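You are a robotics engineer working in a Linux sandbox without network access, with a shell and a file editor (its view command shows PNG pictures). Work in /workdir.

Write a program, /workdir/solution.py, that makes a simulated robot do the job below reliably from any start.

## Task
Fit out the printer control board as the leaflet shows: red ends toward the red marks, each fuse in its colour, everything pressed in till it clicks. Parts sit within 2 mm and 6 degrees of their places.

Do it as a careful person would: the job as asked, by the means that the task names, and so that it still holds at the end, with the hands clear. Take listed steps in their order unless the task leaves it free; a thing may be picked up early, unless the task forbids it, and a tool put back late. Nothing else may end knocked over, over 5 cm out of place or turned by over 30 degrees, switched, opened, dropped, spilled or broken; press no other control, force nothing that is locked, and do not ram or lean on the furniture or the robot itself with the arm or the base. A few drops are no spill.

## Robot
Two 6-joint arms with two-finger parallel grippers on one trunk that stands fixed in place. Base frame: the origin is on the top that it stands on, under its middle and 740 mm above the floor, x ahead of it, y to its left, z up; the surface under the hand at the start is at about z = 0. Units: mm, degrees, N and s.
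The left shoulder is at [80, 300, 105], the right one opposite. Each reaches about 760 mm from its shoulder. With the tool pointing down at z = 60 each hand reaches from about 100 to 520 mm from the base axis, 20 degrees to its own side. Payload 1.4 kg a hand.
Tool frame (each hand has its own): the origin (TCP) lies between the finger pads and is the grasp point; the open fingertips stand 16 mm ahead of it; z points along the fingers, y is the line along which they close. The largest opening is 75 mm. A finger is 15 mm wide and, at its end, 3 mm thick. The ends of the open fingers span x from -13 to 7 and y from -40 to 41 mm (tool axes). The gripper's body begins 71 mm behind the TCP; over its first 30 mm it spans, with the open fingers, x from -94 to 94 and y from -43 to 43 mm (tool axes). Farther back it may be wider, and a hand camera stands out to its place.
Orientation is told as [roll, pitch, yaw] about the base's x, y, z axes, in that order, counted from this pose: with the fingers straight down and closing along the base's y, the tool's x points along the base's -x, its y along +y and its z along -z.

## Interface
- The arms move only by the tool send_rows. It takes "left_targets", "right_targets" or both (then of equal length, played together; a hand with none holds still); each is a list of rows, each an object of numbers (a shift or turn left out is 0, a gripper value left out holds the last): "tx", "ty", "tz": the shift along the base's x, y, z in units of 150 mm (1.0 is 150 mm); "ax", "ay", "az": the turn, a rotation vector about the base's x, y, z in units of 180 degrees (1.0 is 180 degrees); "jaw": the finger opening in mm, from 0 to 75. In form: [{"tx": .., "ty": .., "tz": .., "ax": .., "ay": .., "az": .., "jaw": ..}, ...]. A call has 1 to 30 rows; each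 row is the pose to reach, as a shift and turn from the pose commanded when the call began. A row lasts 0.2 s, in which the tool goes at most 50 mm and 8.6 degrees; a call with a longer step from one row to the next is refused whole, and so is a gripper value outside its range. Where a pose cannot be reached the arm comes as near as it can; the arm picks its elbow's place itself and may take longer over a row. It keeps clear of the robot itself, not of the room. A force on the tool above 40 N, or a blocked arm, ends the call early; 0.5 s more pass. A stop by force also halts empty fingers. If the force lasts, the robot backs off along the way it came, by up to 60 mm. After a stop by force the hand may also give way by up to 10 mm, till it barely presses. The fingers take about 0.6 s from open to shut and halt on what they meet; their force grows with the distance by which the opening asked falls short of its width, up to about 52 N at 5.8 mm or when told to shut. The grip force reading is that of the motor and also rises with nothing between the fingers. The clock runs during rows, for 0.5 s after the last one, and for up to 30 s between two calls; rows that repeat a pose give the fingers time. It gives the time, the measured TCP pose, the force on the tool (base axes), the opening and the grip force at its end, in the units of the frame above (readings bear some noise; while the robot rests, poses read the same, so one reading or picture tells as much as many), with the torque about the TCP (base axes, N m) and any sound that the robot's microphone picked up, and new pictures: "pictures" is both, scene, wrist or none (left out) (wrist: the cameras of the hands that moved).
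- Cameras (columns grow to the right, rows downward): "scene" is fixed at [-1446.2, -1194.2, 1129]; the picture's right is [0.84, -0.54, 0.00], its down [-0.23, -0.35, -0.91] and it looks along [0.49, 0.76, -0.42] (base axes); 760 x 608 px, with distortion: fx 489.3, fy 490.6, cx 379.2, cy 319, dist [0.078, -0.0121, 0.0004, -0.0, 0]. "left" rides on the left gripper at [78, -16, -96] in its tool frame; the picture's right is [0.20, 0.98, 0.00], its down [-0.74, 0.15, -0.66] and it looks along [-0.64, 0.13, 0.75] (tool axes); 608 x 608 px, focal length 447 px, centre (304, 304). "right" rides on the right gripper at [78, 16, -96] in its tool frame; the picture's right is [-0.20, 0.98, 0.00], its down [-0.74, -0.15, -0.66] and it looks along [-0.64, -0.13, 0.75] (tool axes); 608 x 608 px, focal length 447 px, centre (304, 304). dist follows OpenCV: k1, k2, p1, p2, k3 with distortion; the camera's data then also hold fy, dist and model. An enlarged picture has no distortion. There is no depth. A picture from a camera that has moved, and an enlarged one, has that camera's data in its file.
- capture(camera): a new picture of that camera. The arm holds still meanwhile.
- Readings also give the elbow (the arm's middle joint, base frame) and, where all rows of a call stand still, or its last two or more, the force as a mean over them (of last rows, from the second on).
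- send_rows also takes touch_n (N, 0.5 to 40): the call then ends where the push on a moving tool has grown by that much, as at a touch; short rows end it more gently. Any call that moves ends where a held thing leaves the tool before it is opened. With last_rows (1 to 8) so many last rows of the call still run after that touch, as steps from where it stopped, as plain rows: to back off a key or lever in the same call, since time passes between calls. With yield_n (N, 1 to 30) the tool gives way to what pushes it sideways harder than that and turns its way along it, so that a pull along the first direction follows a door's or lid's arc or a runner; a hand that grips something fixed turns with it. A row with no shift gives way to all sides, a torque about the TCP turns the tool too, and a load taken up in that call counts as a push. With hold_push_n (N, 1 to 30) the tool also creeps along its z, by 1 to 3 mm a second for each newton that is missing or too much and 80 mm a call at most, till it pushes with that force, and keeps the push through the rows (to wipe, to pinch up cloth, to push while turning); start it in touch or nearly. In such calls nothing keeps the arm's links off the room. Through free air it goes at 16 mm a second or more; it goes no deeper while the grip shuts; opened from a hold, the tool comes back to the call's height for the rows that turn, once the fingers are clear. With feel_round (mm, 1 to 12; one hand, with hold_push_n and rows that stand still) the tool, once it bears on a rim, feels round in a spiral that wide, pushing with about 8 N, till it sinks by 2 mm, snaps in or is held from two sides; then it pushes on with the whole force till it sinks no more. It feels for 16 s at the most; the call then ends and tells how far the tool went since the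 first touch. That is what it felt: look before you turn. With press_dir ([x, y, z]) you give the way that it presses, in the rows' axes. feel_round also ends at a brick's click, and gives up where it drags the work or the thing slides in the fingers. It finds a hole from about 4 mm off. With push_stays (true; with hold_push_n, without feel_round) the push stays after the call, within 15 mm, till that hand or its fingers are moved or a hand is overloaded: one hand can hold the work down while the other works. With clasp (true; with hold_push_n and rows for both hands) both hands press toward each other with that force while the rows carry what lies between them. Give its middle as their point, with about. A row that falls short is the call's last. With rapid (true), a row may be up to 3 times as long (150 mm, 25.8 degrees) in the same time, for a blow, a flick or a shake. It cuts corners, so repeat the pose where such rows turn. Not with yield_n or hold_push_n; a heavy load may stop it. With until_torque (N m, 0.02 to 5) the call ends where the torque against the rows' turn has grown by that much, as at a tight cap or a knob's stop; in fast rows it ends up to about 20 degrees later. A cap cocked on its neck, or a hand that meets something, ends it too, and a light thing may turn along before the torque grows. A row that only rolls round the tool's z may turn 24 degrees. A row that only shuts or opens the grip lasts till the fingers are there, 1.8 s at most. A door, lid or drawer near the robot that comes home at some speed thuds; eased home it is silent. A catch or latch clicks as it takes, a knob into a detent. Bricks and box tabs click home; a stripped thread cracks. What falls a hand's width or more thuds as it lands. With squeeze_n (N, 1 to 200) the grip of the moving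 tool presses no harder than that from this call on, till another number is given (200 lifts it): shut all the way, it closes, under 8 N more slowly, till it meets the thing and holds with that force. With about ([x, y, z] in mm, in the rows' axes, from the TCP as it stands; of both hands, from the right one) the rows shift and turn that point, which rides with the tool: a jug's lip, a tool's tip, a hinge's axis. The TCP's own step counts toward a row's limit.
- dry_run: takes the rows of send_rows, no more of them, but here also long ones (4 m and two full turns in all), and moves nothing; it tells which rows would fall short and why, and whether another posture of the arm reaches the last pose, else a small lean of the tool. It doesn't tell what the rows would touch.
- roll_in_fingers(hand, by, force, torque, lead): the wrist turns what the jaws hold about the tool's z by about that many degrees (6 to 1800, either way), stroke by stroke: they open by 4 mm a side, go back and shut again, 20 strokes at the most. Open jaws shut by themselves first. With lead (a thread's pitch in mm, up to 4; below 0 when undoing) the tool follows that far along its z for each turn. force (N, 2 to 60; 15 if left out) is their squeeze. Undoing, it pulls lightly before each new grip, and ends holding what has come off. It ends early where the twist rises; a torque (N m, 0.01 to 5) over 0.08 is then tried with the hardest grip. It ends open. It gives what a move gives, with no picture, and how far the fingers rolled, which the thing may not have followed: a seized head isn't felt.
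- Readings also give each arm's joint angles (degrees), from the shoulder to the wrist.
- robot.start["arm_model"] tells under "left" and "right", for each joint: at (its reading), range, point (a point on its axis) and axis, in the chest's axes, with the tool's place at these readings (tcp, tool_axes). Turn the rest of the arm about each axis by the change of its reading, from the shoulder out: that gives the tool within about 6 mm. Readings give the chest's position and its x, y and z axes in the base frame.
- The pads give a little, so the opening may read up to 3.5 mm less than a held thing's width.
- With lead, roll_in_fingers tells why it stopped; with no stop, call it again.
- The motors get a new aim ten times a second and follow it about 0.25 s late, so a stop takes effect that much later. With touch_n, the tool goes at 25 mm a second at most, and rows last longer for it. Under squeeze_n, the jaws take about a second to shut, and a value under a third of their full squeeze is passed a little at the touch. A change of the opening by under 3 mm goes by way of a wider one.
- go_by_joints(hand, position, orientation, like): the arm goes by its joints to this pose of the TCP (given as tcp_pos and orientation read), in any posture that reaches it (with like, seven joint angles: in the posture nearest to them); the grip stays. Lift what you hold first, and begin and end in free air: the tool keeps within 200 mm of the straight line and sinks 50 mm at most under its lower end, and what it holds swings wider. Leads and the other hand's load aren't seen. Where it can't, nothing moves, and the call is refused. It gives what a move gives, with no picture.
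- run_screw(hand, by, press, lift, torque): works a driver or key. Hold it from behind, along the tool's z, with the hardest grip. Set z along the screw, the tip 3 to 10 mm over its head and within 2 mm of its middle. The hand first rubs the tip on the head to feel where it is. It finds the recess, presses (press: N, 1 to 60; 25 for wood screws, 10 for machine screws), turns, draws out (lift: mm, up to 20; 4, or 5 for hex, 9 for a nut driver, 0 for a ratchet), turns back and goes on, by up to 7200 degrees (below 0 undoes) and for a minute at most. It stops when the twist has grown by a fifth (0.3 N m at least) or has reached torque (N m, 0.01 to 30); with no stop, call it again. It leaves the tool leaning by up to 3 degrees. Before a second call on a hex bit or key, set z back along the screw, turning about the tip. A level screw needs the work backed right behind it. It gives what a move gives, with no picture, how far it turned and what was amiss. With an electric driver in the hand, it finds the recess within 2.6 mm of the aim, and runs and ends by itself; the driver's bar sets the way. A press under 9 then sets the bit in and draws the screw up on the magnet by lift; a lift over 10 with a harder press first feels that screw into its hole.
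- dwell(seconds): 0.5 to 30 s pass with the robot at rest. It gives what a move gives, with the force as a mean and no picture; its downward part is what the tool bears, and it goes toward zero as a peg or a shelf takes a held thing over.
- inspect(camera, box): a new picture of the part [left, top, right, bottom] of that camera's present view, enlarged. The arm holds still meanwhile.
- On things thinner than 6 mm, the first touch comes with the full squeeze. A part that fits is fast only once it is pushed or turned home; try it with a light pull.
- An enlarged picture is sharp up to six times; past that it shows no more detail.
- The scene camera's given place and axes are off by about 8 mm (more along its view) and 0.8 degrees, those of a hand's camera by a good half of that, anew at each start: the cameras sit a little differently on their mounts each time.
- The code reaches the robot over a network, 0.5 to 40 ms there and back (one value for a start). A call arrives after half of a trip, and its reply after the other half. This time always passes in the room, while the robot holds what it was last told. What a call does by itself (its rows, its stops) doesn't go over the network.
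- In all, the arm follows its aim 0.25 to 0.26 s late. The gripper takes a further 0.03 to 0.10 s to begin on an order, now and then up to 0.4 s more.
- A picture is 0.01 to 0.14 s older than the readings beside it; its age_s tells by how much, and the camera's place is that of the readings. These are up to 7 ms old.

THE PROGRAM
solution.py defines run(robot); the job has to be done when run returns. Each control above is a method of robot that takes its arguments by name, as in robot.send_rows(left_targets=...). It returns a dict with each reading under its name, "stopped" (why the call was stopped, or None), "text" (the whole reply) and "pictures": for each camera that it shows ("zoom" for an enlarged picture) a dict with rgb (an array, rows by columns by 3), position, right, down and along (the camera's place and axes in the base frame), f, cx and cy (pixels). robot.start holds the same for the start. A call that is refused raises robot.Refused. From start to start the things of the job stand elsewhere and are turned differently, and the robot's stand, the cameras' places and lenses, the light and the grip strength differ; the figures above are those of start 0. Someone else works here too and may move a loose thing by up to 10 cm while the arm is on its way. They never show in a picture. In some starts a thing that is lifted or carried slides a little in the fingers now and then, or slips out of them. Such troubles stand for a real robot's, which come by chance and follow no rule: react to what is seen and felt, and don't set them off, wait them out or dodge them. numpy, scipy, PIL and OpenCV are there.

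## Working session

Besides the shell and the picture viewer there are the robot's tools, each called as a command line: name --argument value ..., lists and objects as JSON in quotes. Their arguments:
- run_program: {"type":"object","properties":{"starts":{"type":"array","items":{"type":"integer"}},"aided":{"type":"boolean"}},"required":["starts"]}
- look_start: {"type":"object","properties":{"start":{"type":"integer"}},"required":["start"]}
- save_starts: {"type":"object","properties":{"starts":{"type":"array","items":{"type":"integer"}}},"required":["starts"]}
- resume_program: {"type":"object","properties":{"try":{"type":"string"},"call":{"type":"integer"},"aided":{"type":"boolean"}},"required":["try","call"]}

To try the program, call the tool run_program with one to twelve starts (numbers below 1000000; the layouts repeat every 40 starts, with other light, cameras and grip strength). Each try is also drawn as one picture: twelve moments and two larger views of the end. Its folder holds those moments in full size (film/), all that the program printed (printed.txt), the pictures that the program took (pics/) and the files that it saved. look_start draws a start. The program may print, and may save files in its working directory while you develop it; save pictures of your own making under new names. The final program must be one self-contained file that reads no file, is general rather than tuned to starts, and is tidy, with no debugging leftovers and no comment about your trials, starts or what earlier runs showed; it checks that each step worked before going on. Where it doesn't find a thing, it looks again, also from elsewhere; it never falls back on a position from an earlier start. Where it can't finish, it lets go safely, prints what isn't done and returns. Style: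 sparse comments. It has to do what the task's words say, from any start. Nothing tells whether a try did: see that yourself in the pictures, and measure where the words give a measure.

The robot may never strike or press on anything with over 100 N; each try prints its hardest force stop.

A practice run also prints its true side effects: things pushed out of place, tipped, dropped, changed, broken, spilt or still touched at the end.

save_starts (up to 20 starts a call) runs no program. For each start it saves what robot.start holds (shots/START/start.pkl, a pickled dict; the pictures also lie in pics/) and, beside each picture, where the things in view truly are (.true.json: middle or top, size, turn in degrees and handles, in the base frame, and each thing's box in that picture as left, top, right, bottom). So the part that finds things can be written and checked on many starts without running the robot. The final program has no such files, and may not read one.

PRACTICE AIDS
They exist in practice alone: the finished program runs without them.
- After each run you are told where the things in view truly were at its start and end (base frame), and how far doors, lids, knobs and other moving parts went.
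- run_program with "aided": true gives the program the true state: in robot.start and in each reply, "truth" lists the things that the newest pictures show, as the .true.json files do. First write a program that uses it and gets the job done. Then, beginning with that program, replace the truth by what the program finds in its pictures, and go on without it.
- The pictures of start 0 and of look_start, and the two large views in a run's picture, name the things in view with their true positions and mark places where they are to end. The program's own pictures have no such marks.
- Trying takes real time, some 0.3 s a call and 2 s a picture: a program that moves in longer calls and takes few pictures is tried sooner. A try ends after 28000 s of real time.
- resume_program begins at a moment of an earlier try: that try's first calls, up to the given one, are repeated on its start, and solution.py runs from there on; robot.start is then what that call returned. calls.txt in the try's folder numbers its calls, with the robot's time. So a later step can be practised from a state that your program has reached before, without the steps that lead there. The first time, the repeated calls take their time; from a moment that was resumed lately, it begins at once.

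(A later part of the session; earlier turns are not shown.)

```bash
cd /workdir; cat src/f_find.py src/g_grip.py
```

```text
# ---------------------------------------------------------------- finding things in pictures

BOARD = Shape(board_boxes(), 1.5)
TRAY = Shape([box(PINK, (220, 290, 3), 10)], 3)
FACES = [-Z, X, -X, Y, -Y, Z]
SLANTS = [unit(np.array(d, float)) for d in itertools.product((-1, 0, 1), repeat=3) if np.abs(d).sum() > 1]


def doubt(T, shift, turn, axes=np.eye(3)):
    """Covariance, in a thing's own axes, of shifts and turns along other axes."""
    R = np.kron(np.eye(2), axes.T @ T[:3, :3])
    return R.T @ np.diag(np.r_[shift * np.ones(3), turn * np.ones(3)] ** 2) @ R


def white_balance(pics):
    """The gains that make the commonest colour, the mat's, grey."""
    rgb = np.vstack([pic.rgb[:400:6, ::6].reshape(-1, 3) for pic in pics]).astype(np.float32)
    logs = np.log(rgb[(rgb.min(1) > 70) & (rgb.max(1) < 245)])
    logs -= logs.mean(1, keepdims=True)
    cast = np.zeros(3, np.float32)
    for width in (0.25, 0.15, 0.1, 0.06):
        cast = np.median(logs[np.linalg.norm(logs - cast, axis=1) < width], 0)
    return np.exp(-cast)


def blobs(pic, mask, height):
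    """The connected patches of a mask: pixels, area in square mm, and place at a height."""
    count, labels, stats, middles = cv2.connectedComponentsWithStats(mask.astype(np.uint8))
    for k in range(1, count):
        if stats[k, cv2.CC_STAT_AREA] >= 12:
            point = pic.point(middles[k], height)
            depth = apply(pic.back, point)[2]
            if depth < 750:
                yield labels == k, stats[k, cv2.CC_STAT_AREA] * (depth / pic.f) ** 2, point


def coloured(pic, *colours):
    return (pic.maps[list(colours)].max(0) > 128) & (pic.hidden == 0)


def refined(shape, pic, T, reaches, shift, turn):
    return fit(shape, T, [pic], reaches, T, doubt(T, shift, turn))


def best_fits(shape, pic, patch, poses, count, reaches, shift, *turns):
    """Score poses by colour, refine the best few that differ, and give them with their merits."""
    chosen, results = [], []
    for _, _, T in sorted(map(patch.slide, poses), key=lambda t: -t[0]):
        if len(chosen) < count and all(gap(T, other)[1] > 35 for other in chosen):
            chosen.append(T)
            sight = clearest(refined(shape, pic, T, reaches, shift, turn) for turn in turns)
            score, share, _ = patch.slide(sight.T)
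            results.append((max(score, 0) * sight.found, share, sight))
    return results


def spot_board(pics, slack=1.0, shape=BOARD):
    """The board in the picture that shows it best, or None."""
    def placings(point):
        return [pose(rot(yaw * Z), point * [1, 1, 0]) for yaw in range(0, 360, 8)]

    best = None
    for pic in pics:
        for _, area, point in blobs(pic, coloured(pic, GREEN), PCB):
            if area > 3000:
                for reach in (70, 35):
                    T = max(map(Patch(pic, shape, point, reach).slide, placings(point)), key=lambda t: t[0])[2]
                    point = pic.point(pic.pixel(apply(T, PCB * Z)), PCB)
                how = (9, 6, 4, 3, 2, 1.5, 1.2), (30, 30, 3 * slack), (slack, slack, 10)
                merit, share, sight = max(best_fits(shape, pic, Patch(pic, shape, point, 20), placings(point), 2, *how),
                                          key=lambda result: (result[0], result[2].found))
                if sight.found < 0.85:  # the sockets repeat, so the fit may be off by one
                    others = [refined(shape, pic, sight.T @ pose(p=33 * s * X), *how) for s in SIDES]
                    sight = clearest([sight] + others)
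                if sight.found > (0.66 if share > 0.3 else 0.8) and (best is None or merit > best[0]):
                    best = merit, sight.T
        pic.trim()


def level(T, z=0.0):
    return pose(rot(heading(T) * Z), [T[0, 3], T[1, 3], z])


def calibrate(arms, views, board):
    """Set the joint offsets and camera turns with which all views show one level board.

    A view is a picture, the board's pose in its camera, and that pose's covariance. Gives the
    board's pose and how far (mm) each view is left from it."""
    size = np.tile([1.2, 0.8, 0.8, 2.0, 1.5, 2.2, 0.35, 0.35, 0.35], 2)
    floor = np.diag(np.square([0.5, 0.5, 0.5, 0.12, 0.12, 0.12]))
    weights = [np.linalg.cholesky(np.linalg.inv(spread + floor)).T for _, _, spread in views]

    def misses(x):
        for arm, errors in zip(arms, x[:18].reshape(2, 9)):
            arm.adjust(errors.copy())
        T = pose(rot(x[20] * Z), [x[18], x[19], 0])
        return T, [offset(T, pic.T @ seen, BOARD.centre) for pic, seen, _ in views]

    def misfit(x):
        return np.concatenate([x[:18] / size] + [w @ m for w, m in zip(weights, misses(x)[1])])

    x = np.r_[arms[0].errors, arms[1].errors, board[:2, 3], heading(board)]
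    x = least_squares(misfit, least_squares(misfit, x, loss="soft_l1").x, loss="cauchy", f_scale=3).x
    T, left = misses(x)
    return T, np.linalg.norm(np.array(left)[:, :3], axis=1)


def spot_leaflet(pics):
    """The pose of the middle of the leaflet's foot, from the lowest row of its green figures."""
    figures = [(153, 72, 32), (51, 72, 18), (-50, 86, 14), (-155, 74, 18)]
    marks = [(u + 32 * i, v + half * j, 1) for u, v, half in figures for i in (-1, 0, 1) for j in (-1, 0, 1)]
    marks += [(u + 32 * i, v + (half + 22) * j, -1) for u, v, half in figures for i in (-1, 0, 1) for j in (-1, 1)]
    marks += [(u, v, -1) for u in (212, 101, 0, -103, -212) for v in (55, 90)]
    u, v, sign = np.array(marks, float).T
    points = np.c_[v * np.cos(LEAN), u, v * np.sin(LEAN)]
    inks = []
    for pic in pics:
        r, g, _ = cv2.split(cv2.blur(pic.rgb, (7, 7)) * pic.arm.balance)
        ink = (ramp((g - r) / (g + r + 10), 0.02, 0.07) - 0.2) * (pic.hidden == 0)
        inks.append(cv2.copyMakeBorder(ink[1:-1, 1:-1], 1, 1, 1, 1, cv2.BORDER_CONSTANT, value=0))
    best = np.array([480.0, 0, 0])
    for span, step in (((120, 360, 12), (10, 15, 4)), ((12, 18, 4), (3, 3, 1))):
        grid = best + np.array(list(itertools.product(*(np.arange(-a, a + 1, b) for a, b in zip(span, step)))))
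        placed = points @ spin(2, -grid[:, 2]) + (grid * [1, 1, 0])[:, None]
        best = grid[sum(sample(ink, pic.pixel(placed).clip(-9, 999)) @ sign for pic, ink in zip(pics, inks)).argmax()]
    return pose(rot(best[2] * Z), best * [1, 1, 0])


def spot_trays(pics):
    """The poses of the pink trays, their long sides along y."""
    x, y = np.meshgrid(np.arange(0, 700, 2.0), np.arange(-800, 800, 2.0))
    ground, votes = np.dstack([x, y, 0 * x + 12]), 0 * x
    for pic in pics:
        uv = pic.pixel(ground).clip(-9, 999)
        votes += (sample(pic.maps[PINK], uv) - 100.0) * pic.sees(uv)
        pic.trim()
    mask = cv2.morphologyEx((votes > 0).astype(np.uint8), cv2.MORPH_OPEN, np.ones((5, 5)))
    mask = cv2.morphologyEx(mask, cv2.MORPH_CLOSE, np.ones((35, 35)))
    trays = []
    for outline in cv2.findContours(mask, cv2.RETR_EXTERNAL, cv2.CHAIN_APPROX_SIMPLE)[0]:
        if cv2.contourArea(outline) > 6000:
            (u, v), _, yaw = cv2.minAreaRect(outline)
            trays.append(pose(rot(((yaw + 45) % 90 - 45) * Z), [2 * u, 2 * v - 800, 0]))
    return trays


def tray_in(pic, T):
    """A tray's pose, made to agree with as much of its lip as a picture shows."""
    spread = doubt(T, (15, 15, 0.1), (0.05, 0.05, 2))
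    sight = clearest(fit(TRAY, T @ pose(p=(d, d, 0)), [pic], (20, 12, 6, 3, 2, 1.5), T, spread) for d in (0, 15, -15))
    log("tray", offset(T, sight.T, TRAY.centre), sight.found, show=(pic, TRAY, sight.T)) if sight.found else 0  #dbg
    return level(sight.T) if sight.found > 0.35 else T


def resting(shape, down, yaw, floor, point):
    """The pose in which a shape lies on a floor with one of its directions down, its middle over a point."""
    R = rot(yaw * Z) @ turn_onto(down, -Z)
    middle = R @ shape.centre
    return pose(R, [point[0] - middle[0], point[1] - middle[1], floor - (shape.corners @ R[2]).min()])


def recognise(kinds, pic, point, floor, slack):
    """Which of the kinds lies near a point, and how; or None."""
    results, uv = [], pic.pixel(point)
    for downs, step in ((FACES, 15), (SLANTS, 20)):
        for kind in kinds:
            shape, poses = kind.shape, []
            for down in (d for d in downs if not kind.symmetric or d[0] + 0.1 * d[1] >= 0):
                height = apply(resting(shape, down, 0, floor, point), shape.centre)[2]
                poses += [resting(shape, down, yaw, floor, pic.point(uv, height)) for yaw in range(0, 360, step)]
            patch = Patch(pic, shape, point, slack)
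            fits = best_fits(shape, pic, patch, poses, 4, kind.reaches, (9, 9, 2.5), 15, (1, 1, 15))
            results += [(*result, kind) for result in fits]
        _, share, sight, kind = max(results, key=lambda r: r[0] * (1 + 0.08 * r[2].T[2, 2]))
        if sight.found > 0.7 and share > 0.55:
            break
    if kind.large:  # its two fans look alike
        results = []
        for T in (sight.T @ pose(p=80 * s * X) for s in (-1, 0, 1)):
            patch = Patch(pic, kind.shape, apply(T, kind.shape.centre), 10)
            merit, *rest = best_fits(kind.shape, pic, patch, [T], 1, kind.reaches, (9, 9, 2.5), 5)[0]
            results.append((merit / patch.scale ** 2, *rest))
        _, share, sight = max(results, key=lambda r: r[0])
    if sight.found < 0.45 or share < 0.35:
        return None
    height, ray = apply(sight.T, kind.shape.corners)[..., 2].min() - floor, sight.T[:3, 3] - pic.T[:3, 3]
    if height < 4.5:  # distance is what one picture tells least well
        sight = sight._replace(T=shifted(sight.T, -ray * height / ray[2]))
    return kind, sight


def follow(pic, kind, sight, slack, solids):
    """A new sight of a part within some mm of an earlier one, and how well its colours agree.

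    The solids round it, which may hide some of it, are taken to have moved with it."""
    spread, results = sight.spread + doubt(sight.T, slack / 5, slack / 8), []
    for _ in range(2):
        patch = Patch(pic, kind.shape, apply(sight.T, kind.shape.centre), slack)
        new = clearest(fit(kind.shape, T, [pic], kind.reaches, sight.T, spread)
                       for T in (patch.slide(sight.T)[2], sight.T))
        results.append((new, patch.slide(new.T)[1]))
        if new.found > 0.8:
            break
        pic.screen(kind.shape, new.T, solids @ sight.T @ inv(new.T))
    new, share = max(results, key=lambda result: result[0].found)
    log("follow", kind.name, offset(sight.T, new.T, kind.shape.centre), new.found, share, results[0][0].found, show=(pic, kind.shape, new.T))  #dbg
    return new, share


def loose_patches(pic, known):
    """Places of small coloured patches that known shapes don't account for, with the kinds' colours in them."""
    expected = np.zeros_like(pic.hidden)
    for shape, T in known:
        expected = np.maximum(expected, pic.drawing(shape, T))
    margin = pic.f / 70
    masks = {c: coloured(pic, c) & (grow(expected == c, margin) == 0) for c in (RED, BLUE)}
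    masks[GREEN] = coloured(pic, GREEN) & (grow(expected > 0, 2.5 * margin) == 0)
    whole = 1 - grow(1 - grow(np.any(list(masks.values()), 0), margin / 2), margin / 2)
    for pixels, area, point in blobs(pic, whole, 12):
        if 25 < area < 900:
            yield point, {c for c, mask in masks.items() if (mask & pixels).sum() > 0.1 * pixels.sum()}


def nearest_patch(pic, point, colours, known):
    """The place of the patch of some colours that lies nearest to a point in a picture; or None."""
    if TEAL in colours:
        masks = [mask for mask, area, p in blobs(pic, coloured(pic, TEAL), 30)
                 if area > 400 and np.linalg.norm(p - point) < 200]
        if not masks:
            return None
        return np.percentile(pic.point(np.argwhere(np.any(masks, 0))[:, ::-1], 30), (1, 99), axis=0).mean(0)
    places = [pic.point(pic.pixel(p), point[2]) for p, seen in loose_patches(pic, known) if seen & colours]
    return min(places, key=lambda p: np.linalg.norm(p - point), default=None)


# ---------------------------------------------------------------- clearances and grips
# A solid is six outward planes. Spheres are rows of x, y, z and radius.

def block(low, high):
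    return np.c_[np.vstack([np.eye(3), -np.eye(3)]), np.r_[-np.array(high, float), low]]


def blocks(boxes, T=np.eye(4), spare=0.0):
    """The solids of posed boxes, with some mm to spare at their sides."""
    more = np.array([spare, spare, 0]) @ np.abs(T[:3, :3])
    return [block(b[:3] - b[3:6] - more, b[:3] + b[3:6] + more) @ inv(T) for b in np.array(boxes, float)]


def distances(points, solids):
    planes = np.array(solids, np.float32).transpose(1, 0, 2).reshape(-1, 4)
    d = planes[:, :3] @ points.reshape(-1, 3).T.astype(np.float32) + planes[:, 3:]
    return d.reshape(6, len(solids), points.size // 3).max(0)


def clearance(spheres, solids, enough=40.0):
    """For each set of spheres, its least distance from the solids."""
    solids, least = np.array(solids), []
    for part in np.array_split(spheres, len(spheres) // 24 + 1):
        low, high = part[..., :3].min((0, 1), initial=1e4), part[..., :3].max((0, 1), initial=-1e4)
        nearest = solids[..., :3] @ (low + high) / 2 + solids[..., 3] - np.abs(solids[..., :3]) @ (high - low) / 2
        near = nearest.max(1) < enough + spheres[..., 3].max(initial=0)
        if len(part) and near.any():
            least += list((distances(part[..., :3], solids[near]).min(0).reshape(len(part), -1) - part[..., 3]).min(1))
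        else:
            least += [enough] * len(part)
    return np.minimum(least, enough)


def hand_cover():
    """Spheres over the shut hand, each with the side to which it opens."""
    rows = []
    for z in (16, 14.5, 10, 5, -1, -8, -16, -25, -35, -45, -54, -62):
        x0, x1, inner, outer = (np.interp(-z, -FINGER[:, 0], FINGER[:, k]) for k in range(1, 5))
        places = [(x, outer) for x in np.linspace(x0, x1, int((x1 - x0) / (9 - 0.17 * z)) + 2)]
        rows += [[x, s * y, z, 0.05 * (16 - z), s] for s in SIDES for x, y in places + [(x0, inner), (x1, inner)]]
    rows += [[x, y, -88, 22, 0] for x in (-78, -44, -10) for y in (-36, -12, 12, 36)]
    rows += [[82, s * 14, -104, 28, 0] for s in SIDES] + [[40, 0, -118, 26, 0]]
    return np.array(rows + [[-44, 0, z, 40, 0] for z in (-125, -165)])


COVER = hand_cover()
BETWEEN = np.array([[x, 0, 14.5, 0, s] for x in FINGER[1, 1:3] for s in np.linspace(-0.75, 0.75, 7)])


def hand_spheres(T, opening, load=np.zeros((0, 5))):
    """The spheres of the hand and its load, for tool poses with their openings."""
    cover = np.vstack([COVER, load])
    local = cover[:, :3] + (np.ones(len(T)) * opening)[:, None, None] / 2 * cover[:, 4:] * Y
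    points = local @ T[:, :3, :3].transpose(0, 2, 1) + T[:, None, :3, 3]
    return np.concatenate([points, np.broadcast_to(cover[:, 3:4], points.shape[:2] + (1,))], 2)


def link_spheres(places):
    """The spheres of wrist and forearm, for rows of joint places."""
    points = np.array([[0, 0, 0, 1], [0, 0, 1, 0], [0, 0.25, 0.75, 0], [0, 0.5, 0.5, 0]]) @ places
    return np.concatenate([points, np.full(points.shape[:2] + (1,), 45.0)], 2)


def hand_solids(T, least, most):
    """The room that a hand takes while its opening lies between two values."""
    solids = [block((-97, -55, -102), (10, 55, -64)), block((30, -38, -130), (108, 38, -80)),
              block((-80, -36, -215), (30, 36, -100))]
    for s, (a, b) in itertools.product(SIDES, zip(FINGER, FINGER[1:])):
        planes = [[0, 0, 1, -a[0]], [0, 0, -1, b[0]]]
        for k, normal, base in ((1, -X, 0), (2, X, 0), (3, -s * Y, least / 2), (4, s * Y, most / 2)):
            sign = (-1) ** k
            slope = sign * (b[k] - a[k]) / (b[0] - a[0])
            planes.append(np.r_[normal - slope * Z, slope * a[0] - sign * (a[k] + base)] / np.hypot(1, slope))
        solids.append(np.array(planes))
    return [solid @ inv(T) for solid in solids]


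def grips_at(tip, way, across):
    """Tool poses that close along an axis with the fingertips reaching a point, at various leans."""
    corners = np.array([[x, 0, z] for z, x0, x1, _, _ in FINGER[:2] for x in (x0, x1)])
    for lean, s in itertools.product((0, 12, -12, 24, -24, 36, -36, 46, -46), SIDES):
        R = rot(lean * across) @ frame(np.cross(s * across, way), s * across, way)
        depth = corners @ R.T @ way
        weight = np.exp(depth / 2.5)
        lead = R @ (weight @ corners / weight.sum())
        yield lean, pose(R, tip - lead - way * (depth.max() - lead @ way))


class Kind:
    """A kind of part: its shape, its seats on the board, and the grips that hold it.

    A site is: where the fingertips reach, the way they point, the axis and the width they close
    on, how much it is disliked, and whether it is so shallow that the tips go down to the table."""

    def __init__(self, name, boxes, colour, seats, lift, depth, symmetric, rests, sites):
        self.name, self.colour, self.depth, self.symmetric, self.rests = name, colour, depth, symmetric, rests
        self.boxes = [b for b in boxes if b[6] != GOLD]
        self.large = max(b[3] for b in boxes) > 50
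        self.shape = shape = Shape(boxes, 2.0 if self.large else 0.7)
        self.reaches = (9, 6, 4, 3, 2, 1.2) if self.large else (2.5, 2, 1.5, 1, 0.6)
        self.bounds = [(*shape.centre, *(shape.high - shape.low) / 2)]
        self.seats = [pose(p=(x, y, PCB + lift)) for x, y in seats]
        self.turns = [np.eye(4), pose(rot(180 * Z))][:1 + symmetric]
        rows = [(G, width, dislike + (lean / 30) ** 2 * (1.2 if shallow else 0.4), shallow)
                for tip, way, across, width, dislike, shallow in sites
                for lean, G in grips_at(np.array(tip, float), way, across)]
        grips, widths, costs, shallow = map(np.array, zip(*rows))
        ok = clearance(hand_spheres(grips, widths) * [1, 1, 1, 0], blocks(self.boxes)) > -0.3
        self.grips, self.widths, self.costs, self.shallow = grips[ok], widths[ok], costs[ok], shallow[ok]
        self.gapes = np.maximum(self.widths + 8, [self.span(grip) + 7 for grip in self.grips])

    def span(self, grip):
        """How wide the part is between the fingers and just past their tips."""
        x, y, z = apply(inv(grip), self.shape.point).T
        return 2 * np.abs(y[(np.abs(x) < 8) & (z < 18.5)]).max(initial=0)

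    def alike(self, g):
        """Which grips are much like one of them."""
        return (self.widths == self.widths[g]) & (self.grips[:, :3, 2] @ self.grips[g, :3, 2] > 0.95)

    def passing(self, grip, width):
        """How awkward it is to pass the part from a grip to each grip of the other hand."""
        cost = np.full(len(self.grips), np.inf)
        some = self.grips[:, :3, 2] @ grip[:3, 2] < 0.45
        grips, widths, giver = self.grips[some], self.widths[some], hand_solids(grip, width, width + 6)
        room = np.minimum(*(clearance(hand_spheres(grips, widths + more), giver) for more in (0, 9)))
        cost[some] = np.where(room > 1.0, 4 * ramp(room, 4, 1) + self.costs[some], np.inf)
        return cost

    @cached_property
    def passes(self):
        return np.array([self.passing(grip, width) for grip, width in zip(self.grips, self.widths)])


def both(*sites):
    """Sites together with their images under a half turn about z."""
    half = np.array([-1, -1, 1])
    return list(sites) + [(tip * half, way * half, *rest) for tip, way, *rest in sites]


def make_kinds():
    driver = [((0, -1, 12.7), -Z, X, 10.3, 0, False), ((0, -1, 15.5), -Z, X, 10.3, 0.7, False),
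              ((0, 1.2, 11.8), -Z, Y, 18.4, 0.7, False),
              ((0, 0, 13), Z, Y, 20.6, 1, False), ((0, 0, 11), Z, X, 15.5, 1, False)]
    driver += [((-s, 1.2, 17.8), -s * X, Y, 18.4, 0.8, False) for s in SIDES]
    driver += both(((-2, 0, 8), -X, Y, 20.6, 0.5, False), ((-1, 0, 12.5), -X, Y, 20.6, 1, False),
                   ((0, -2, 7), -Y, X, 15.5, 1, False),
                   ((-2, 0, 11), -X, Z, 22, 4, False), ((0, -2, 11), -Y, Z, 22, 4, False))
    fuse = [((0, 0, 11.5), -Z, X, 5, 0, False), ((0, 0, 14.5), -Z, X, 5, 0.7, False),
            ((0, 0, 11.5), -Z, Y, 19.1, 1, False), ((0, 0, 12), Z, Y, 19.1, 1, False), ((0, 0, 12), Z, X, 5, 1, False)]
    fuse += both(((-1, 0, 7), -X, Y, 19.1, 0, True), ((-1, 0, 12), -X, Y, 19.1, 0.3, True),
                 ((0, 0, 6), -Y, X, 5, 1, False), ((0, 0, 12), -Y, X, 5, 1, False))
    terminal = [((0, 0, z), -Z, axis, width, cost + (z > 15) / 2, False)
                for z in (13, 17) for axis, width, cost in ((Y, 13.1, 0), (X, 20.3, 0.3))]
    terminal += [((0, 0, 15), Z, Y, 13.1, 1, False), ((0, 0, 15), Z, X, 20.3, 1, False)]
    terminal += both(((0, -2, 9), -Y, X, 20.3, 0.5, False), ((-2, 0, 9), -X, Y, 13.1, 0.5, False),
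                     ((0, -2, 11.5), -Y, Z, 23.1, 3, False), ((-2, 0, 11.5), -X, Z, 23.1, 3, False))
    module = [((0, 0, 6.9), -Z, Y, 27, 0, False), ((0, -2, 11.2), -Z, X, 13.2, 0.8, False),
              ((0, 0, 7.2), -Z, X, 22.6, 1.8, False),
              ((0, 0, 12), Z, X, 22.6, 1, False), ((0, 0, 12), Z, Y, 27, 1, False)]
    module += both(((0, 0, 7), -X, Y, 27, 1, False), ((0, 0, 7), -Y, X, 22.6, 1, False),
                   ((0, 0, 7.3), -X, Z, 14.6, 4, False), ((0, 0, 7.3), -Y, Z, 14.6, 4, False))
    bridge = [((0, 0, 20), -Z, Y, 44, 0, False)]
    bridge += both(((70, 0, 42), Z, Y, 44, 3, False),
                   ((74, 0, 32), -Y, Z, 4, 3, False), ((-74, 0, 32), -Y, Z, 4, 3, False))
    return [Kind("stepper driver", driver_boxes(), BLUE, [(k * 33, 22) for k in range(-2, 3)], 2.5, 6, False,
                 [-Z, unit(0.2 * Z + X), unit(0.2 * Z - X)], driver),
            Kind("blue fuse", fuse_boxes(BLUE), BLUE, [(-46, -27)], 2, 6.5, True, [X, -X], fuse),
            Kind("red fuse", fuse_boxes(RED), RED, [(-78, -27)], 2, 6.5, True, [X, -X], fuse),
            Kind("terminal block", terminal_boxes(), GREEN, [(-8, -30), (31, -30)], 0.5, 8, True,
                 [-Z, Y, -Y], terminal),
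            Kind("wireless module", module_boxes(), RED, [(74, -26)], 1.5, 7, False, [-Z], module),
            Kind("fan bridge", bridge_boxes(), TEAL, [(0, 22)], 0, 12, True, [-Z], bridge)]
```

```bash
cd /workdir; cat src/h_world.py src/i_plan.py
```

```text
# ---------------------------------------------------------------- what stands on the bench

TRAY_FLOOR = 6.0
TRUNK = [block((-55, -50, 0), (52, 50, 50)), block((-120, -36, 0), (36, 36, 700))] + [
    block((15, 300 * s - 45, 0), (105, 300 * s + 45, 150)) for s in SIDES]


def rim(trays, point):
    """How far a point lies outside the lip of the nearest tray, and the way out."""
    options = []
    for T in trays:
        p = apply(inv(T), point)
        k = (np.abs(p) - TRAY.high)[:2].argmax()
        options.append((abs(p[k]) - TRAY.high[k], np.sign(p[k]) * T[:3, k]))
    return min(options, key=lambda option: option[0], default=(np.inf, X))


class Thing:
    """A loose part. Once seen from close by, it has a kind, a pose, and the trays as they showed beside it.

    Seen from another posture it seems to have drifted a little, and its surroundings with it."""

    def __init__(self, point, colours):
        self.point, self.colours, self.drift = point, set(colours), np.zeros(3)
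        self.kind, self.sight, self.trays = None, None, []

    def seen(self, kind, sight):
        self.kind, self.sight, self.point = kind, sight, apply(sight.T, kind.shape.centre)

    def seen_again(self, sight):
        self.drift = self.drift + apply(sight.T, self.kind.shape.centre) - self.point
        self.seen(self.kind, sight)

    def solids(self):
        if self.kind:
            return blocks(self.kind.boxes if self.kind.large else self.kind.bounds, self.sight.T, 2.5)
        x, y, _ = self.point
        reach, height = (100, 55) if TEAL in self.colours else (15, 30)
        return [block((x - reach, y - reach, 0), (x + reach, y + reach, height))]


class World:
    def __init__(self):
        self.board, self.leaflet, self.trays, self.things = None, None, [], []
        self.seated, self.shape = [], BOARD

    def free_seats(self, kind):
        taken = [T[:3, 3] for other, T in self.seated if other is kind]
        return [seat for seat in kind.seats if all(np.linalg.norm(seat[:3, 3] - p) > 1 for p in taken)]

    def set_seated(self, seated):
        """Note which parts sit on the board; they become part of its shape."""
        self.seated = seated
        self.shape = Shape(board_boxes() + [(*apply(T, b[:3]), *b[3:]) for kind, T in seated for b in kind.boxes], 1.5)

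    def floor(self, point):
        if (np.abs(apply(inv(self.board), point)[:2]) < [105, 55]).all():
            return PCB + 4
        return TRAY_FLOOR * (rim(self.trays, point)[0] < 0)

    def stand(self):
        """The leaflet on its stand."""
        wedge = block((-5, -218, 0), (300, 218, 275))
        wedge[5] = [-np.sin(LEAN), 0, np.cos(LEAN), -6]
        return wedge @ inv(self.leaflet)

    def solids(self, without=None):
        """Everything in the way. Beyond the things of the job the bench is taken to be cluttered."""
        places = [T[:3, 3] + s * 145 * Y for T in self.trays for s in SIDES] + [t.point for t in self.things if t.kind]
        ys = [p[1] for p in places] + [-300, 300]
        solids = [block((-999, -1500, -99), (1500, 1500, 0)), self.stand(),
                  block((self.leaflet[0, 3] + 190, -1500, 0), (1500, 1500, 999)),
                  block((-999, max(ys) + 95, 0), (999, 1500, 60)), block((-999, -1500, 0), (999, min(ys) - 95, 80))]
        solids += TRUNK + blocks([box(NONE, (76, 204, 4), 0, 60, 300 * s) for s in SIDES])
        for T in without and without.trays or self.trays:
            rims = [box(PINK, (4, 290, 13), 0, s * 108) for s in SIDES]
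            rims += [box(PINK, (220, 4, 13), 0, y=s * 143) for s in SIDES]
            nests = [box(PINK, (24, w, 11), 0, -50, 100 - 50 * k) for k, w in enumerate((8, 8, 14, 14, 26))]
            if T[1, 3] > self.board[1, 3]:
                nests = [box(PINK, (24, 24, 11), 0, 45 - 90 * (k % 2), 90 - 45 * k) for k in range(5)]
            solids += blocks([box(PINK, (220, 290, TRAY_FLOOR), 0)], T) + blocks(rims + nests, T, 1.5)
        solids += blocks([box(NONE, (215, 115, PCB - 1), 0)], self.board, 2.5)
        solids += blocks([b for b in board_boxes() if b[5] > 0.5], self.board)
        for kind, T in self.seated:
            solids += blocks(kind.boxes if kind.large else kind.bounds, self.board @ T)
        return solids + [solid for thing in self.things if thing is not without for solid in thing.solids()]

    def around(self, thing):
        """Everything else, placed as it seems from where a thing was last seen."""
        return self.solids(thing) @ pose(p=-thing.drift)

    def known(self):
        """The large shapes with their poses."""
        return [(self.shape, self.board)] + [(t.kind.shape, t.sight.T) for t in self.things if t.kind and t.kind.large]

    def sift(self, thing):
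        """Drop a thing that wasn't recognised or is known already, or the less likely of two in one place."""
        dropped = [] if thing.kind else [thing]
        for other in [t for t in self.things if thing.kind and t.kind and t is not thing]:
            apart, weaker = np.linalg.norm(other.point - thing.point), min(other, thing, key=lambda t: t.sight.found)
            if other.kind is thing.kind and apart < max(12, 0.6 * thing.kind.shape.radius):
                dropped.append(thing)
            elif apart < 18 and weaker.sight.found < 0.72:
                dropped.append(weaker)
        self.things = [t for t in self.things if t not in dropped]

    def note(self, pics):
        """Add the coloured patches in pictures that are no known thing."""
        groups = []
        for pic in pics:
            patches = list(loose_patches(pic, self.known()))
            patches += [(point, {TEAL}) for _, area, point in blobs(pic, coloured(pic, TEAL), 30)
                        if area > 700 and self.floor(point) < PCB]
            for point, colours in patches:
                ray = point + np.linspace(0, 0.6, 12)[:, None] * (pic.T[:3, 3] - point)
                if point[0] < 40 or distances(ray, [self.stand()]).min() < 2:
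                    continue
                near = [g for g in groups if (TEAL in g[0][1]) == (TEAL in colours)
                        and np.linalg.norm(g[0][0] - point) < (200 if TEAL in colours else 24)]
                if near:
                    near[0].append((point, colours))
                else:
                    groups.append([(point, colours)])
            pic.trim()
        for group in groups:
            thing = Thing(np.mean([p for p, _ in group], 0), set.union(*(c for _, c in group)))
            large = TEAL in thing.colours
            gaps = [np.linalg.norm((t.point - thing.point)[:2]) for t in self.things if (TEAL in t.colours) == large]
            if min(gaps, default=np.inf) >= (100 if large else 20):
                self.things.append(thing)


# ---------------------------------------------------------------- planning

RANDOM = np.random.default_rng(0)
PARK = np.array([-35.0, -25, 100, 80, 90, 0])
LEANS = np.array([rot(lean * rot(way * Z) @ X) @ rot(yaw * Z) @ DOWN for lean in (0, 14, 28, 42)
                  for way in range(0, 360, 45 if lean else 360) for yaw in range(0, 360, 15)])


def raised(T, height):
    return shifted(T, height * Z)


def eased(arm, T):
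    """The pose, leant toward or away from the arm's base as little as it takes to be in reach."""
    axis = np.cross(unit(T[:3, 3] - arm.base), Z)
    options = np.array([turned(T, rot(axis * lean), T[:3, 3]) for lean in sorted(range(-30, 50, 2), key=abs)])
    return options[np.minimum(arm.solve(options)[1], 2).argmax()]


def body(arm, q):
    """The solids of an arm at some joint readings."""
    T, places = links(arm.side, q + arm.offsets)
    solids = hand_solids(T, arm.opening, arm.opening)
    for a, b in zip(places, places[1:]):
        solids.append(block((-45, -45, -45), (45, 45, np.linalg.norm(b - a) + 45)) @ inv(pose(turn_onto(Z, b - a), a)))
    return solids


def room(arm, q, solids, opening):
    """The clearance of an arm and what it holds, for rows of joint readings."""
    T, places = links(arm.side, q + arm.offsets)
    load = np.zeros((0, 5))
    if arm.held:
        shape = arm.held.kind.shape
        grid = itertools.product(*(np.linspace(a, b, int((b - a) / 25) + 2) for a, b in zip(shape.low, shape.high)))
        load = np.array([[*apply(arm.held.T, p), 0, 0] for p in grid])
    return clearance(np.hstack([hand_spheres(T, opening, load), link_spheres(places)]), solids)


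def detours(arm, q):
    """Postures by way of which an arm may leave another one, or come to it."""
    T = arm.tool(q)
    back = T @ pose(p=-70 * Z)
    options = [arm.solve(eased(arm, P)) for P in (raised(T, 50), raised(T, 110), back, raised(back, 80))]
    return [np.r_[np.clip(q[0], -60, 25), PARK[1:5], q[5]]] + [k for k, margin in options if margin > 0]


def find_way(arm, start, goal, solids, opening):
    """The stops on a way by the joints to a goal, and how much clearance it lacks."""
    ends = np.array([start, goal])
    tips, free, least = arm.tool(ends)[:, :3, 3], room(arm, ends, solids, opening), min(*arm.margin(ends), 0)

    def lack(a, b):
        q = np.linspace(a, b, int(np.abs(b - a).max() / 3) + 2)
        away = np.linalg.norm(arm.tool(q)[:, None, :3, 3] - tips, axis=2)
        wanted = np.minimum((free + 0.15 * away).min(1), 20) - 1.5
        return max((wanted - room(arm, q, solids, opening)).max(), 2 * (least - arm.margin(q).min()), 0)

    spare = np.repeat(ends, 60, 0) + RANDOM.normal(0, 25, (120, 6))
    spare = spare[(arm.margin(spare) > 5) & (room(arm, spare, solids, opening) > 35)]
    knots = np.vstack([ends] + [detours(arm, q) for q in ends] + [RANDOM.permutation(spare)[:16]])
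    cost, lacks = 30 + np.abs(knots[:, None] - knots).max(2), {}
    cost[:, len(knots) - len(spare[:16]):] += 150
    while True:
        before, way = dijkstra(cost, indices=0, return_predecessors=True)[1], [1]
        while way[0]:
            way.insert(0, before[way[0]])
        legs = list(zip(way, way[1:]))
        if all(leg in lacks for leg in legs):
            return knots[way[1:]], max(map(lacks.get, legs))
        for i, j in set(legs) - set(lacks):
            lacks[i, j] = lack(knots[i], knots[j])
            cost[i, j] += 100 * lacks[i, j]


def viewpoints(arm, point, distance, solids, spare=20):
    """Joint readings from which the camera has a clear view of a point, and the ways in which it then looks."""
    T = pose(LEANS, point - LEANS @ apply(arm.mount, distance * unit(np.array([0, -0.28, 1]))))
    q, margin = arm.solve(T)
    eyes = (T @ arm.mount)[:, :3, 3]
    ok = (margin > 5) & (q[:, 1] > -50) & (q[:, 2] < 145) & (eyes[:, 2] - point[2] > 0.7 * distance)
    q, eyes = q[ok], eyes[ok]
    line = point + np.linspace(30 / distance, 1, 12)[:, None] * (eyes - point)[:, None]
    screens = np.array(solids)[distances(point, solids)[:, 0] > 0]
    ok = (room(arm, q, solids, 75) > spare) & (clearance(np.dstack([line, np.full(line.shape[:2], 6)]), screens) > 0)
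    return q[ok], unit(point - eyes[ok])


def strain(arm, T, opening, stroke, solids, slack=0.0, pinch=False):
    """The cost of tool poses that are entered by a stroke from above; infinite if out of reach or blocked.

    The tips may stop short by a slack. For a pinch, nothing may lie between the fingers either."""
    cost = np.full(len(T), np.inf)
    k = np.flatnonzero((T[:, 2, 2] < -0.6) & (np.abs(T[:, 2, 1]) < 0.65))
    q, margin = arm.solve(T[k])
    margin = np.minimum(margin, arm.solve(raised(T[k], stroke))[1])
    ok = margin > 1.5
    k, q, margin = k[ok], q[ok], margin[ok]
    hand = hand_spheres(raised(T, np.reshape(slack, (-1, 1)))[k], opening[k], BETWEEN[:None if pinch else 0])
    spheres = np.hstack([hand, link_spheres(links(arm.side, q)[1])])
    free = clearance(spheres, solids, 5)
    cramped = 5 * ramp(clearance(spheres[:, spheres[0, :, 3] > 10] if len(k) else spheres, TRUNK, 24), 24, 10)
    cramped += 3 * ramp(q[:, 2], 138, 152) + ramp(margin, 10, 1.5) + ramp(free, 2.5, 0)
    cost[k] = np.where(free > 0, cramped + 3 * T[k, 2, 1] ** 2, np.inf)
    return cost


def screened(arm, T, point, solids):
    """For tool poses, the cost of having a point hidden from the camera."""
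    far = np.arange(8, 110, 4)
    line = point + unit((T @ arm.mount)[:, None, :3, 3] - point) * far[:, None]
    spheres = np.dstack([line, np.broadcast_to(5 * ramp(far, 25, 45), line.shape[:2])])
    return sum(2.5 * (clearance(part, solids, 1) < 0) for part in (spheres[:, far < 30], spheres[:, far > 30]))


def picking(arms, kind, T, solids):
    """The cost of taking a part up, by arm and grip."""
    tools, point = T @ kind.grips, apply(T, kind.shape.centre)
    return np.array([strain(arm, tools, kind.gapes, 14, solids, 2.5 * kind.shallow, not kind.large)
                     + kind.costs + screened(arm, tools, point, solids) for arm in arms])


def dragging(arms, thing, solids):
    """How to drag a part to where it can be gripped: arm, tool pose, opening and shift; or None.

    A flat part is dragged under the shut fingertips, any other one between them at whatever angle."""
    kind, point = thing.kind, thing.point
    corners = apply(thing.sight.T, kind.shape.corners).reshape(-1, 3)
    low, high = corners[:, 2].min(), corners[:, 2].max()
    if high - low < 9:
        tip = apply(thing.sight.T, [0, 0, 11.5]) + 2 * Z
        opening, dislike = np.zeros(len(LEANS)), 8 * (1 + LEANS[:, 2, 2])
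    else:
        tip = point + (high - 9 - point[2]) * Z
        body = corners[corners[:, 2] > tip[2] - 5]
        opening = 2 * np.abs((body - tip) @ LEANS[:, :, 1].T).max(0) + 8
        dislike = 20 * LEANS[:, 2, 1] ** 2 + opening / 8
    T = pose(LEANS, tip - 16 * LEANS[:, :, 2])
    start = dislike + [strain(arm, T, opening, 14, solids, 2, True) + screened(arm, T, point, solids) for arm in arms]
    outline, options = np.c_[corners[:, :2], np.full(len(corners), low + 5)], []
    for shift in (rot(way * Z) @ X * far for way in range(0, 360, 20) for far in (24, 50)):
        swept = np.vstack([outline + unit(shift) * far for far in np.arange(12, np.linalg.norm(shift) + 5, 4)])
        if distances(swept, solids).min() > 0:
            whole, part = (picking(arms, kind, shifted(thing.sight.T, shift * s), solids).min() for s in (1, 0.6))
            cost = whole + min(part, 8) / 2 + np.linalg.norm(shift) / 40
            for a, arm in enumerate(arms):
                k = np.argsort(start[a])[:30]
                total = cost + start[a, k] + strain(arm, shifted(T[k], shift), opening[k], 14, solids, 2)
                options.append((total.min(), arm, T[k[total.argmin()]], opening[k[total.argmin()]], shift))
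    best = min(options, key=lambda option: option[0], default=[np.inf])
    return best[1:] if np.isfinite(best[0]) else None


def free_spots(world, solids):
    """Clear places on the mat or in a tray, those between the arms first."""
    grid = itertools.product(range(140, 460, 20), range(-340, 341, 20))
    points = np.array([[x, y, world.floor(np.array([x, y, 0.0]))] for x, y in grid])
    points = points[points[:, 2] < PCB]
    ring = np.array([[r * np.cos(a), r * np.sin(a), 4] for r in (8, 19, 30) for a in np.radians(range(0, 360, 30))])
    flat = distances(points[:, None] + ring, solids).min(0).reshape(len(points), -1).min(1) > 2
    points = points[flat]
    merit = np.minimum(distances(points + 45 * Z, solids).min(0), 45)
    merit = merit - 0.05 * np.hypot(points[:, 0] - 280, points[:, 1])
    spots = []
    for point in points[np.argsort(-merit)]:
        if len(spots) < 12 and all(np.linalg.norm(point - other) > 75 for other in spots):
            spots.append(point)
    return spots


class Routes:
    """For each arm and grip of a part, the cost of getting it seated and the next step on that way.

    The steps are to seat it, to pass it to the other hand, or to put it down for a new grip. A part
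    that is in the hand adds its true grip, last in the row; the steps that failed with it cost more."""

    def __init__(self, world, arms, kind, solids, held=None, failed=()):
        self.world, self.arms, self.kind, self.solids, self.held, self.failed = world, arms, kind, solids, held, failed
        rows = [*range(len(kind.grips)), *([held.grip] if held else [])]
        self.grips, self.widths, self.gapes = kind.grips[rows], kind.widths[rows], kind.gapes[rows]
        self.costs, self.shallow = kind.costs[rows], kind.shallow[rows]
        if held:
            self.grips[-1] = inv(held.T)
        self.value = np.full((2, len(self.grips)), np.inf)
        self.steps = np.empty(self.value.shape, object)
        unsteady = 12 * self.shallow + 6 * (self.grips[:, 2, 2] > -0.77)
        for seat in (seat @ turn for seat in world.free_seats(kind) for turn in kind.turns):
            tools, point = world.board @ seat @ self.grips, (world.board @ seat)[:3, 3]
            cost = [strain(arm, tools, self.gapes - 3, kind.depth + 5, solids)
                    + 8 * ramp(unit((tools @ arm.mount)[:, :3, 3] - point)[:, 2], 0.6, 0.3) for arm in arms]
            self.offer("seat", cost + self.costs + unsteady, lambda a, g: seat)

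    def offer(self, step, cost, target):
        cost[:, -1] += self.failed.count(step) * (3 + RANDOM.random())
        for a, g in zip(*np.nonzero(cost < self.value)):
            self.value[a, g], self.steps[a, g] = cost[a, g], (step, target(a, g))

    @cached_property
    def stations(self):
        """Poses in which the part could be put down, and the cost of each arm and grip there."""
        kind, places, costs = self.kind, [], []
        for spot in free_spots(self.world, self.solids):
            T = np.array([resting(kind.shape, down, yaw, spot[2], spot)
                          for down in kind.rests for yaw in range(0, 360, 30)])
            if kind.large:
                line = np.c_[np.linspace(-90, 90, 10), np.zeros(10), np.full(10, 32)]
                T = T[clearance(np.array([np.c_[apply(P, line), np.full(10, 30)] for P in T]), self.solids) > 0]
            tools, n = (T[:, None] @ self.grips).reshape(-1, 4, 4), len(T)
            cost = [strain(arm, tools, np.tile(self.gapes, n), 14, self.solids, 2.5 * np.tile(self.shallow, n))
                    for arm in self.arms]
            places += list(T)
            costs.append(np.reshape(cost, (2, n, len(self.grips))))
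        return places, costs

    def by_table(self):
        places, costs = self.stations
        if places:
            costs = np.concatenate(costs, 1) + (np.array(places)[:, 2, 2] < 0.9)[:, None]
            again = (costs + (self.costs + self.value)[:, None])[..., :len(self.kind.grips)].min((0, 2))
            total = costs + again[:, None] + 4
            total += self.failed.count("put") * RANDOM.random(len(places))[:, None]
            self.offer("put", total.min(1), lambda a, g: places[total[a, :, g].argmin()])

    def by_hand(self):
        passes = self.kind.passes
        if self.held:
            passes = np.vstack([passes, self.kind.passing(self.grips[-1], self.widths[-1])])
        total = passes * (1 + self.failed.count("pass")) + self.value[::-1, None, :passes.shape[1]] + 5
        total += self.failed.count("pass") * RANDOM.random(passes.shape[1])
        self.offer("pass", total.min(2), lambda a, g: total[a, g].argmin())

    def best(self, start):
        """The index of the cheapest whole way, given the costs of starting by arm and grip; or None."""
        for widen, enough in ((self.by_table, 4.5), (self.by_hand, 6.5), (self.by_table, 10), (self.by_hand, 12)):
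            if (start + self.value).min() < enough:
                break
            widen()
        total = start + self.value
        return np.unravel_index(total.argmin(), total.shape) if np.isfinite(total.min()) else None


def lodging(world, arm, solids):
    """A pose in which the part in a hand can be let go, however it then falls; or None."""
    shape, options = arm.held.kind.shape, []
    for spot in free_spots(world, solids):
        T = pose(LEANS, spot) @ arm.held.T
        T = shifted(T, (spot - T[:, :3, :3] @ shape.centre - T[:, :3, 3]) * [1, 1, 0])
        T = raised(T, spot[2] - (shape.corners.reshape(-1, 3) @ T[:, 2, :3].T + T[:, 2, 3]).min(0)[:, None])
        tools = T @ inv(arm.held.T)
        cost = strain(arm, tools, np.full(len(T), arm.opening + 9), 14, solids, 3) - 3 * np.abs(T[:, 2, :3]).max(1)
        k = np.argsort(cost)[:40]
        cost = cost[k] + 9 * (room(arm, arm.solve(raised(tools[k], 3))[0], solids, arm.opening) < 0)
        options.append((cost.min(), T[k[cost.argmin()]]))
    cost, T = min(options, key=lambda option: option[0], default=(np.inf, None))
    return T if np.isfinite(cost) else None


def meeting(world, giver, given, taker, taken, solids):
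    """A pose of a part in the air at which two arms can both hold it by their grips; or None."""
    F = pose(Rotation.random(40000, RANDOM).as_matrix(), RANDOM.uniform([200, -200, 80], [420, 200, 240], (40000, 3)))
    F = F[((F @ given)[:, 2, 2] < 0.3) & ((F @ taken)[:, 2, 2] < 0.3)]
    hands, back = ((giver, given), (taker, taken)), pose(p=-50 * Z)
    margin = np.min([arm.solve(F @ grip @ step)[1] for arm, grip in hands for step in (np.eye(4), back)], 0)
    over = (np.abs(apply(inv(world.board), F[:, :3, 3])[:, :2]) < [125, 75]).all(1)
    merit = np.minimum(margin, 25) - 0.1 * F[:, 2, 3] - 8 * over
    options = []
    for k in [k for k in np.argsort(-merit) if margin[k] > 4][:400]:
        pair = [(arm, arm.solve(np.array([F[k] @ grip, F[k] @ grip @ back]))[0]) for arm, grip in hands]
        a, b = (link_spheres(links(arm.side, q[:1])[1])[0, :, :3] for arm, q in pair)
        apart = np.linalg.norm(a[:, None] - b, axis=2).min()
        if apart > 150 and min(room(arm, q, solids, 35).min() for arm, q in pair) > 25:
            ways = [find_way(arm, PARK, q[1], solids + body(other, p[0]), 35)
                    for (arm, q), (other, p) in (pair, pair[::-1])]
            options.append((max(lack for _, lack in ways), k))
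            if options[-1][0] < 1 or len(options) > 20:
                break
    lack, k = min(options, default=(np.inf, 0))
    log("meeting", len(options), lack, F[k, :3, 3])  #dbg
    return F[k] if lack < 12 else None
```

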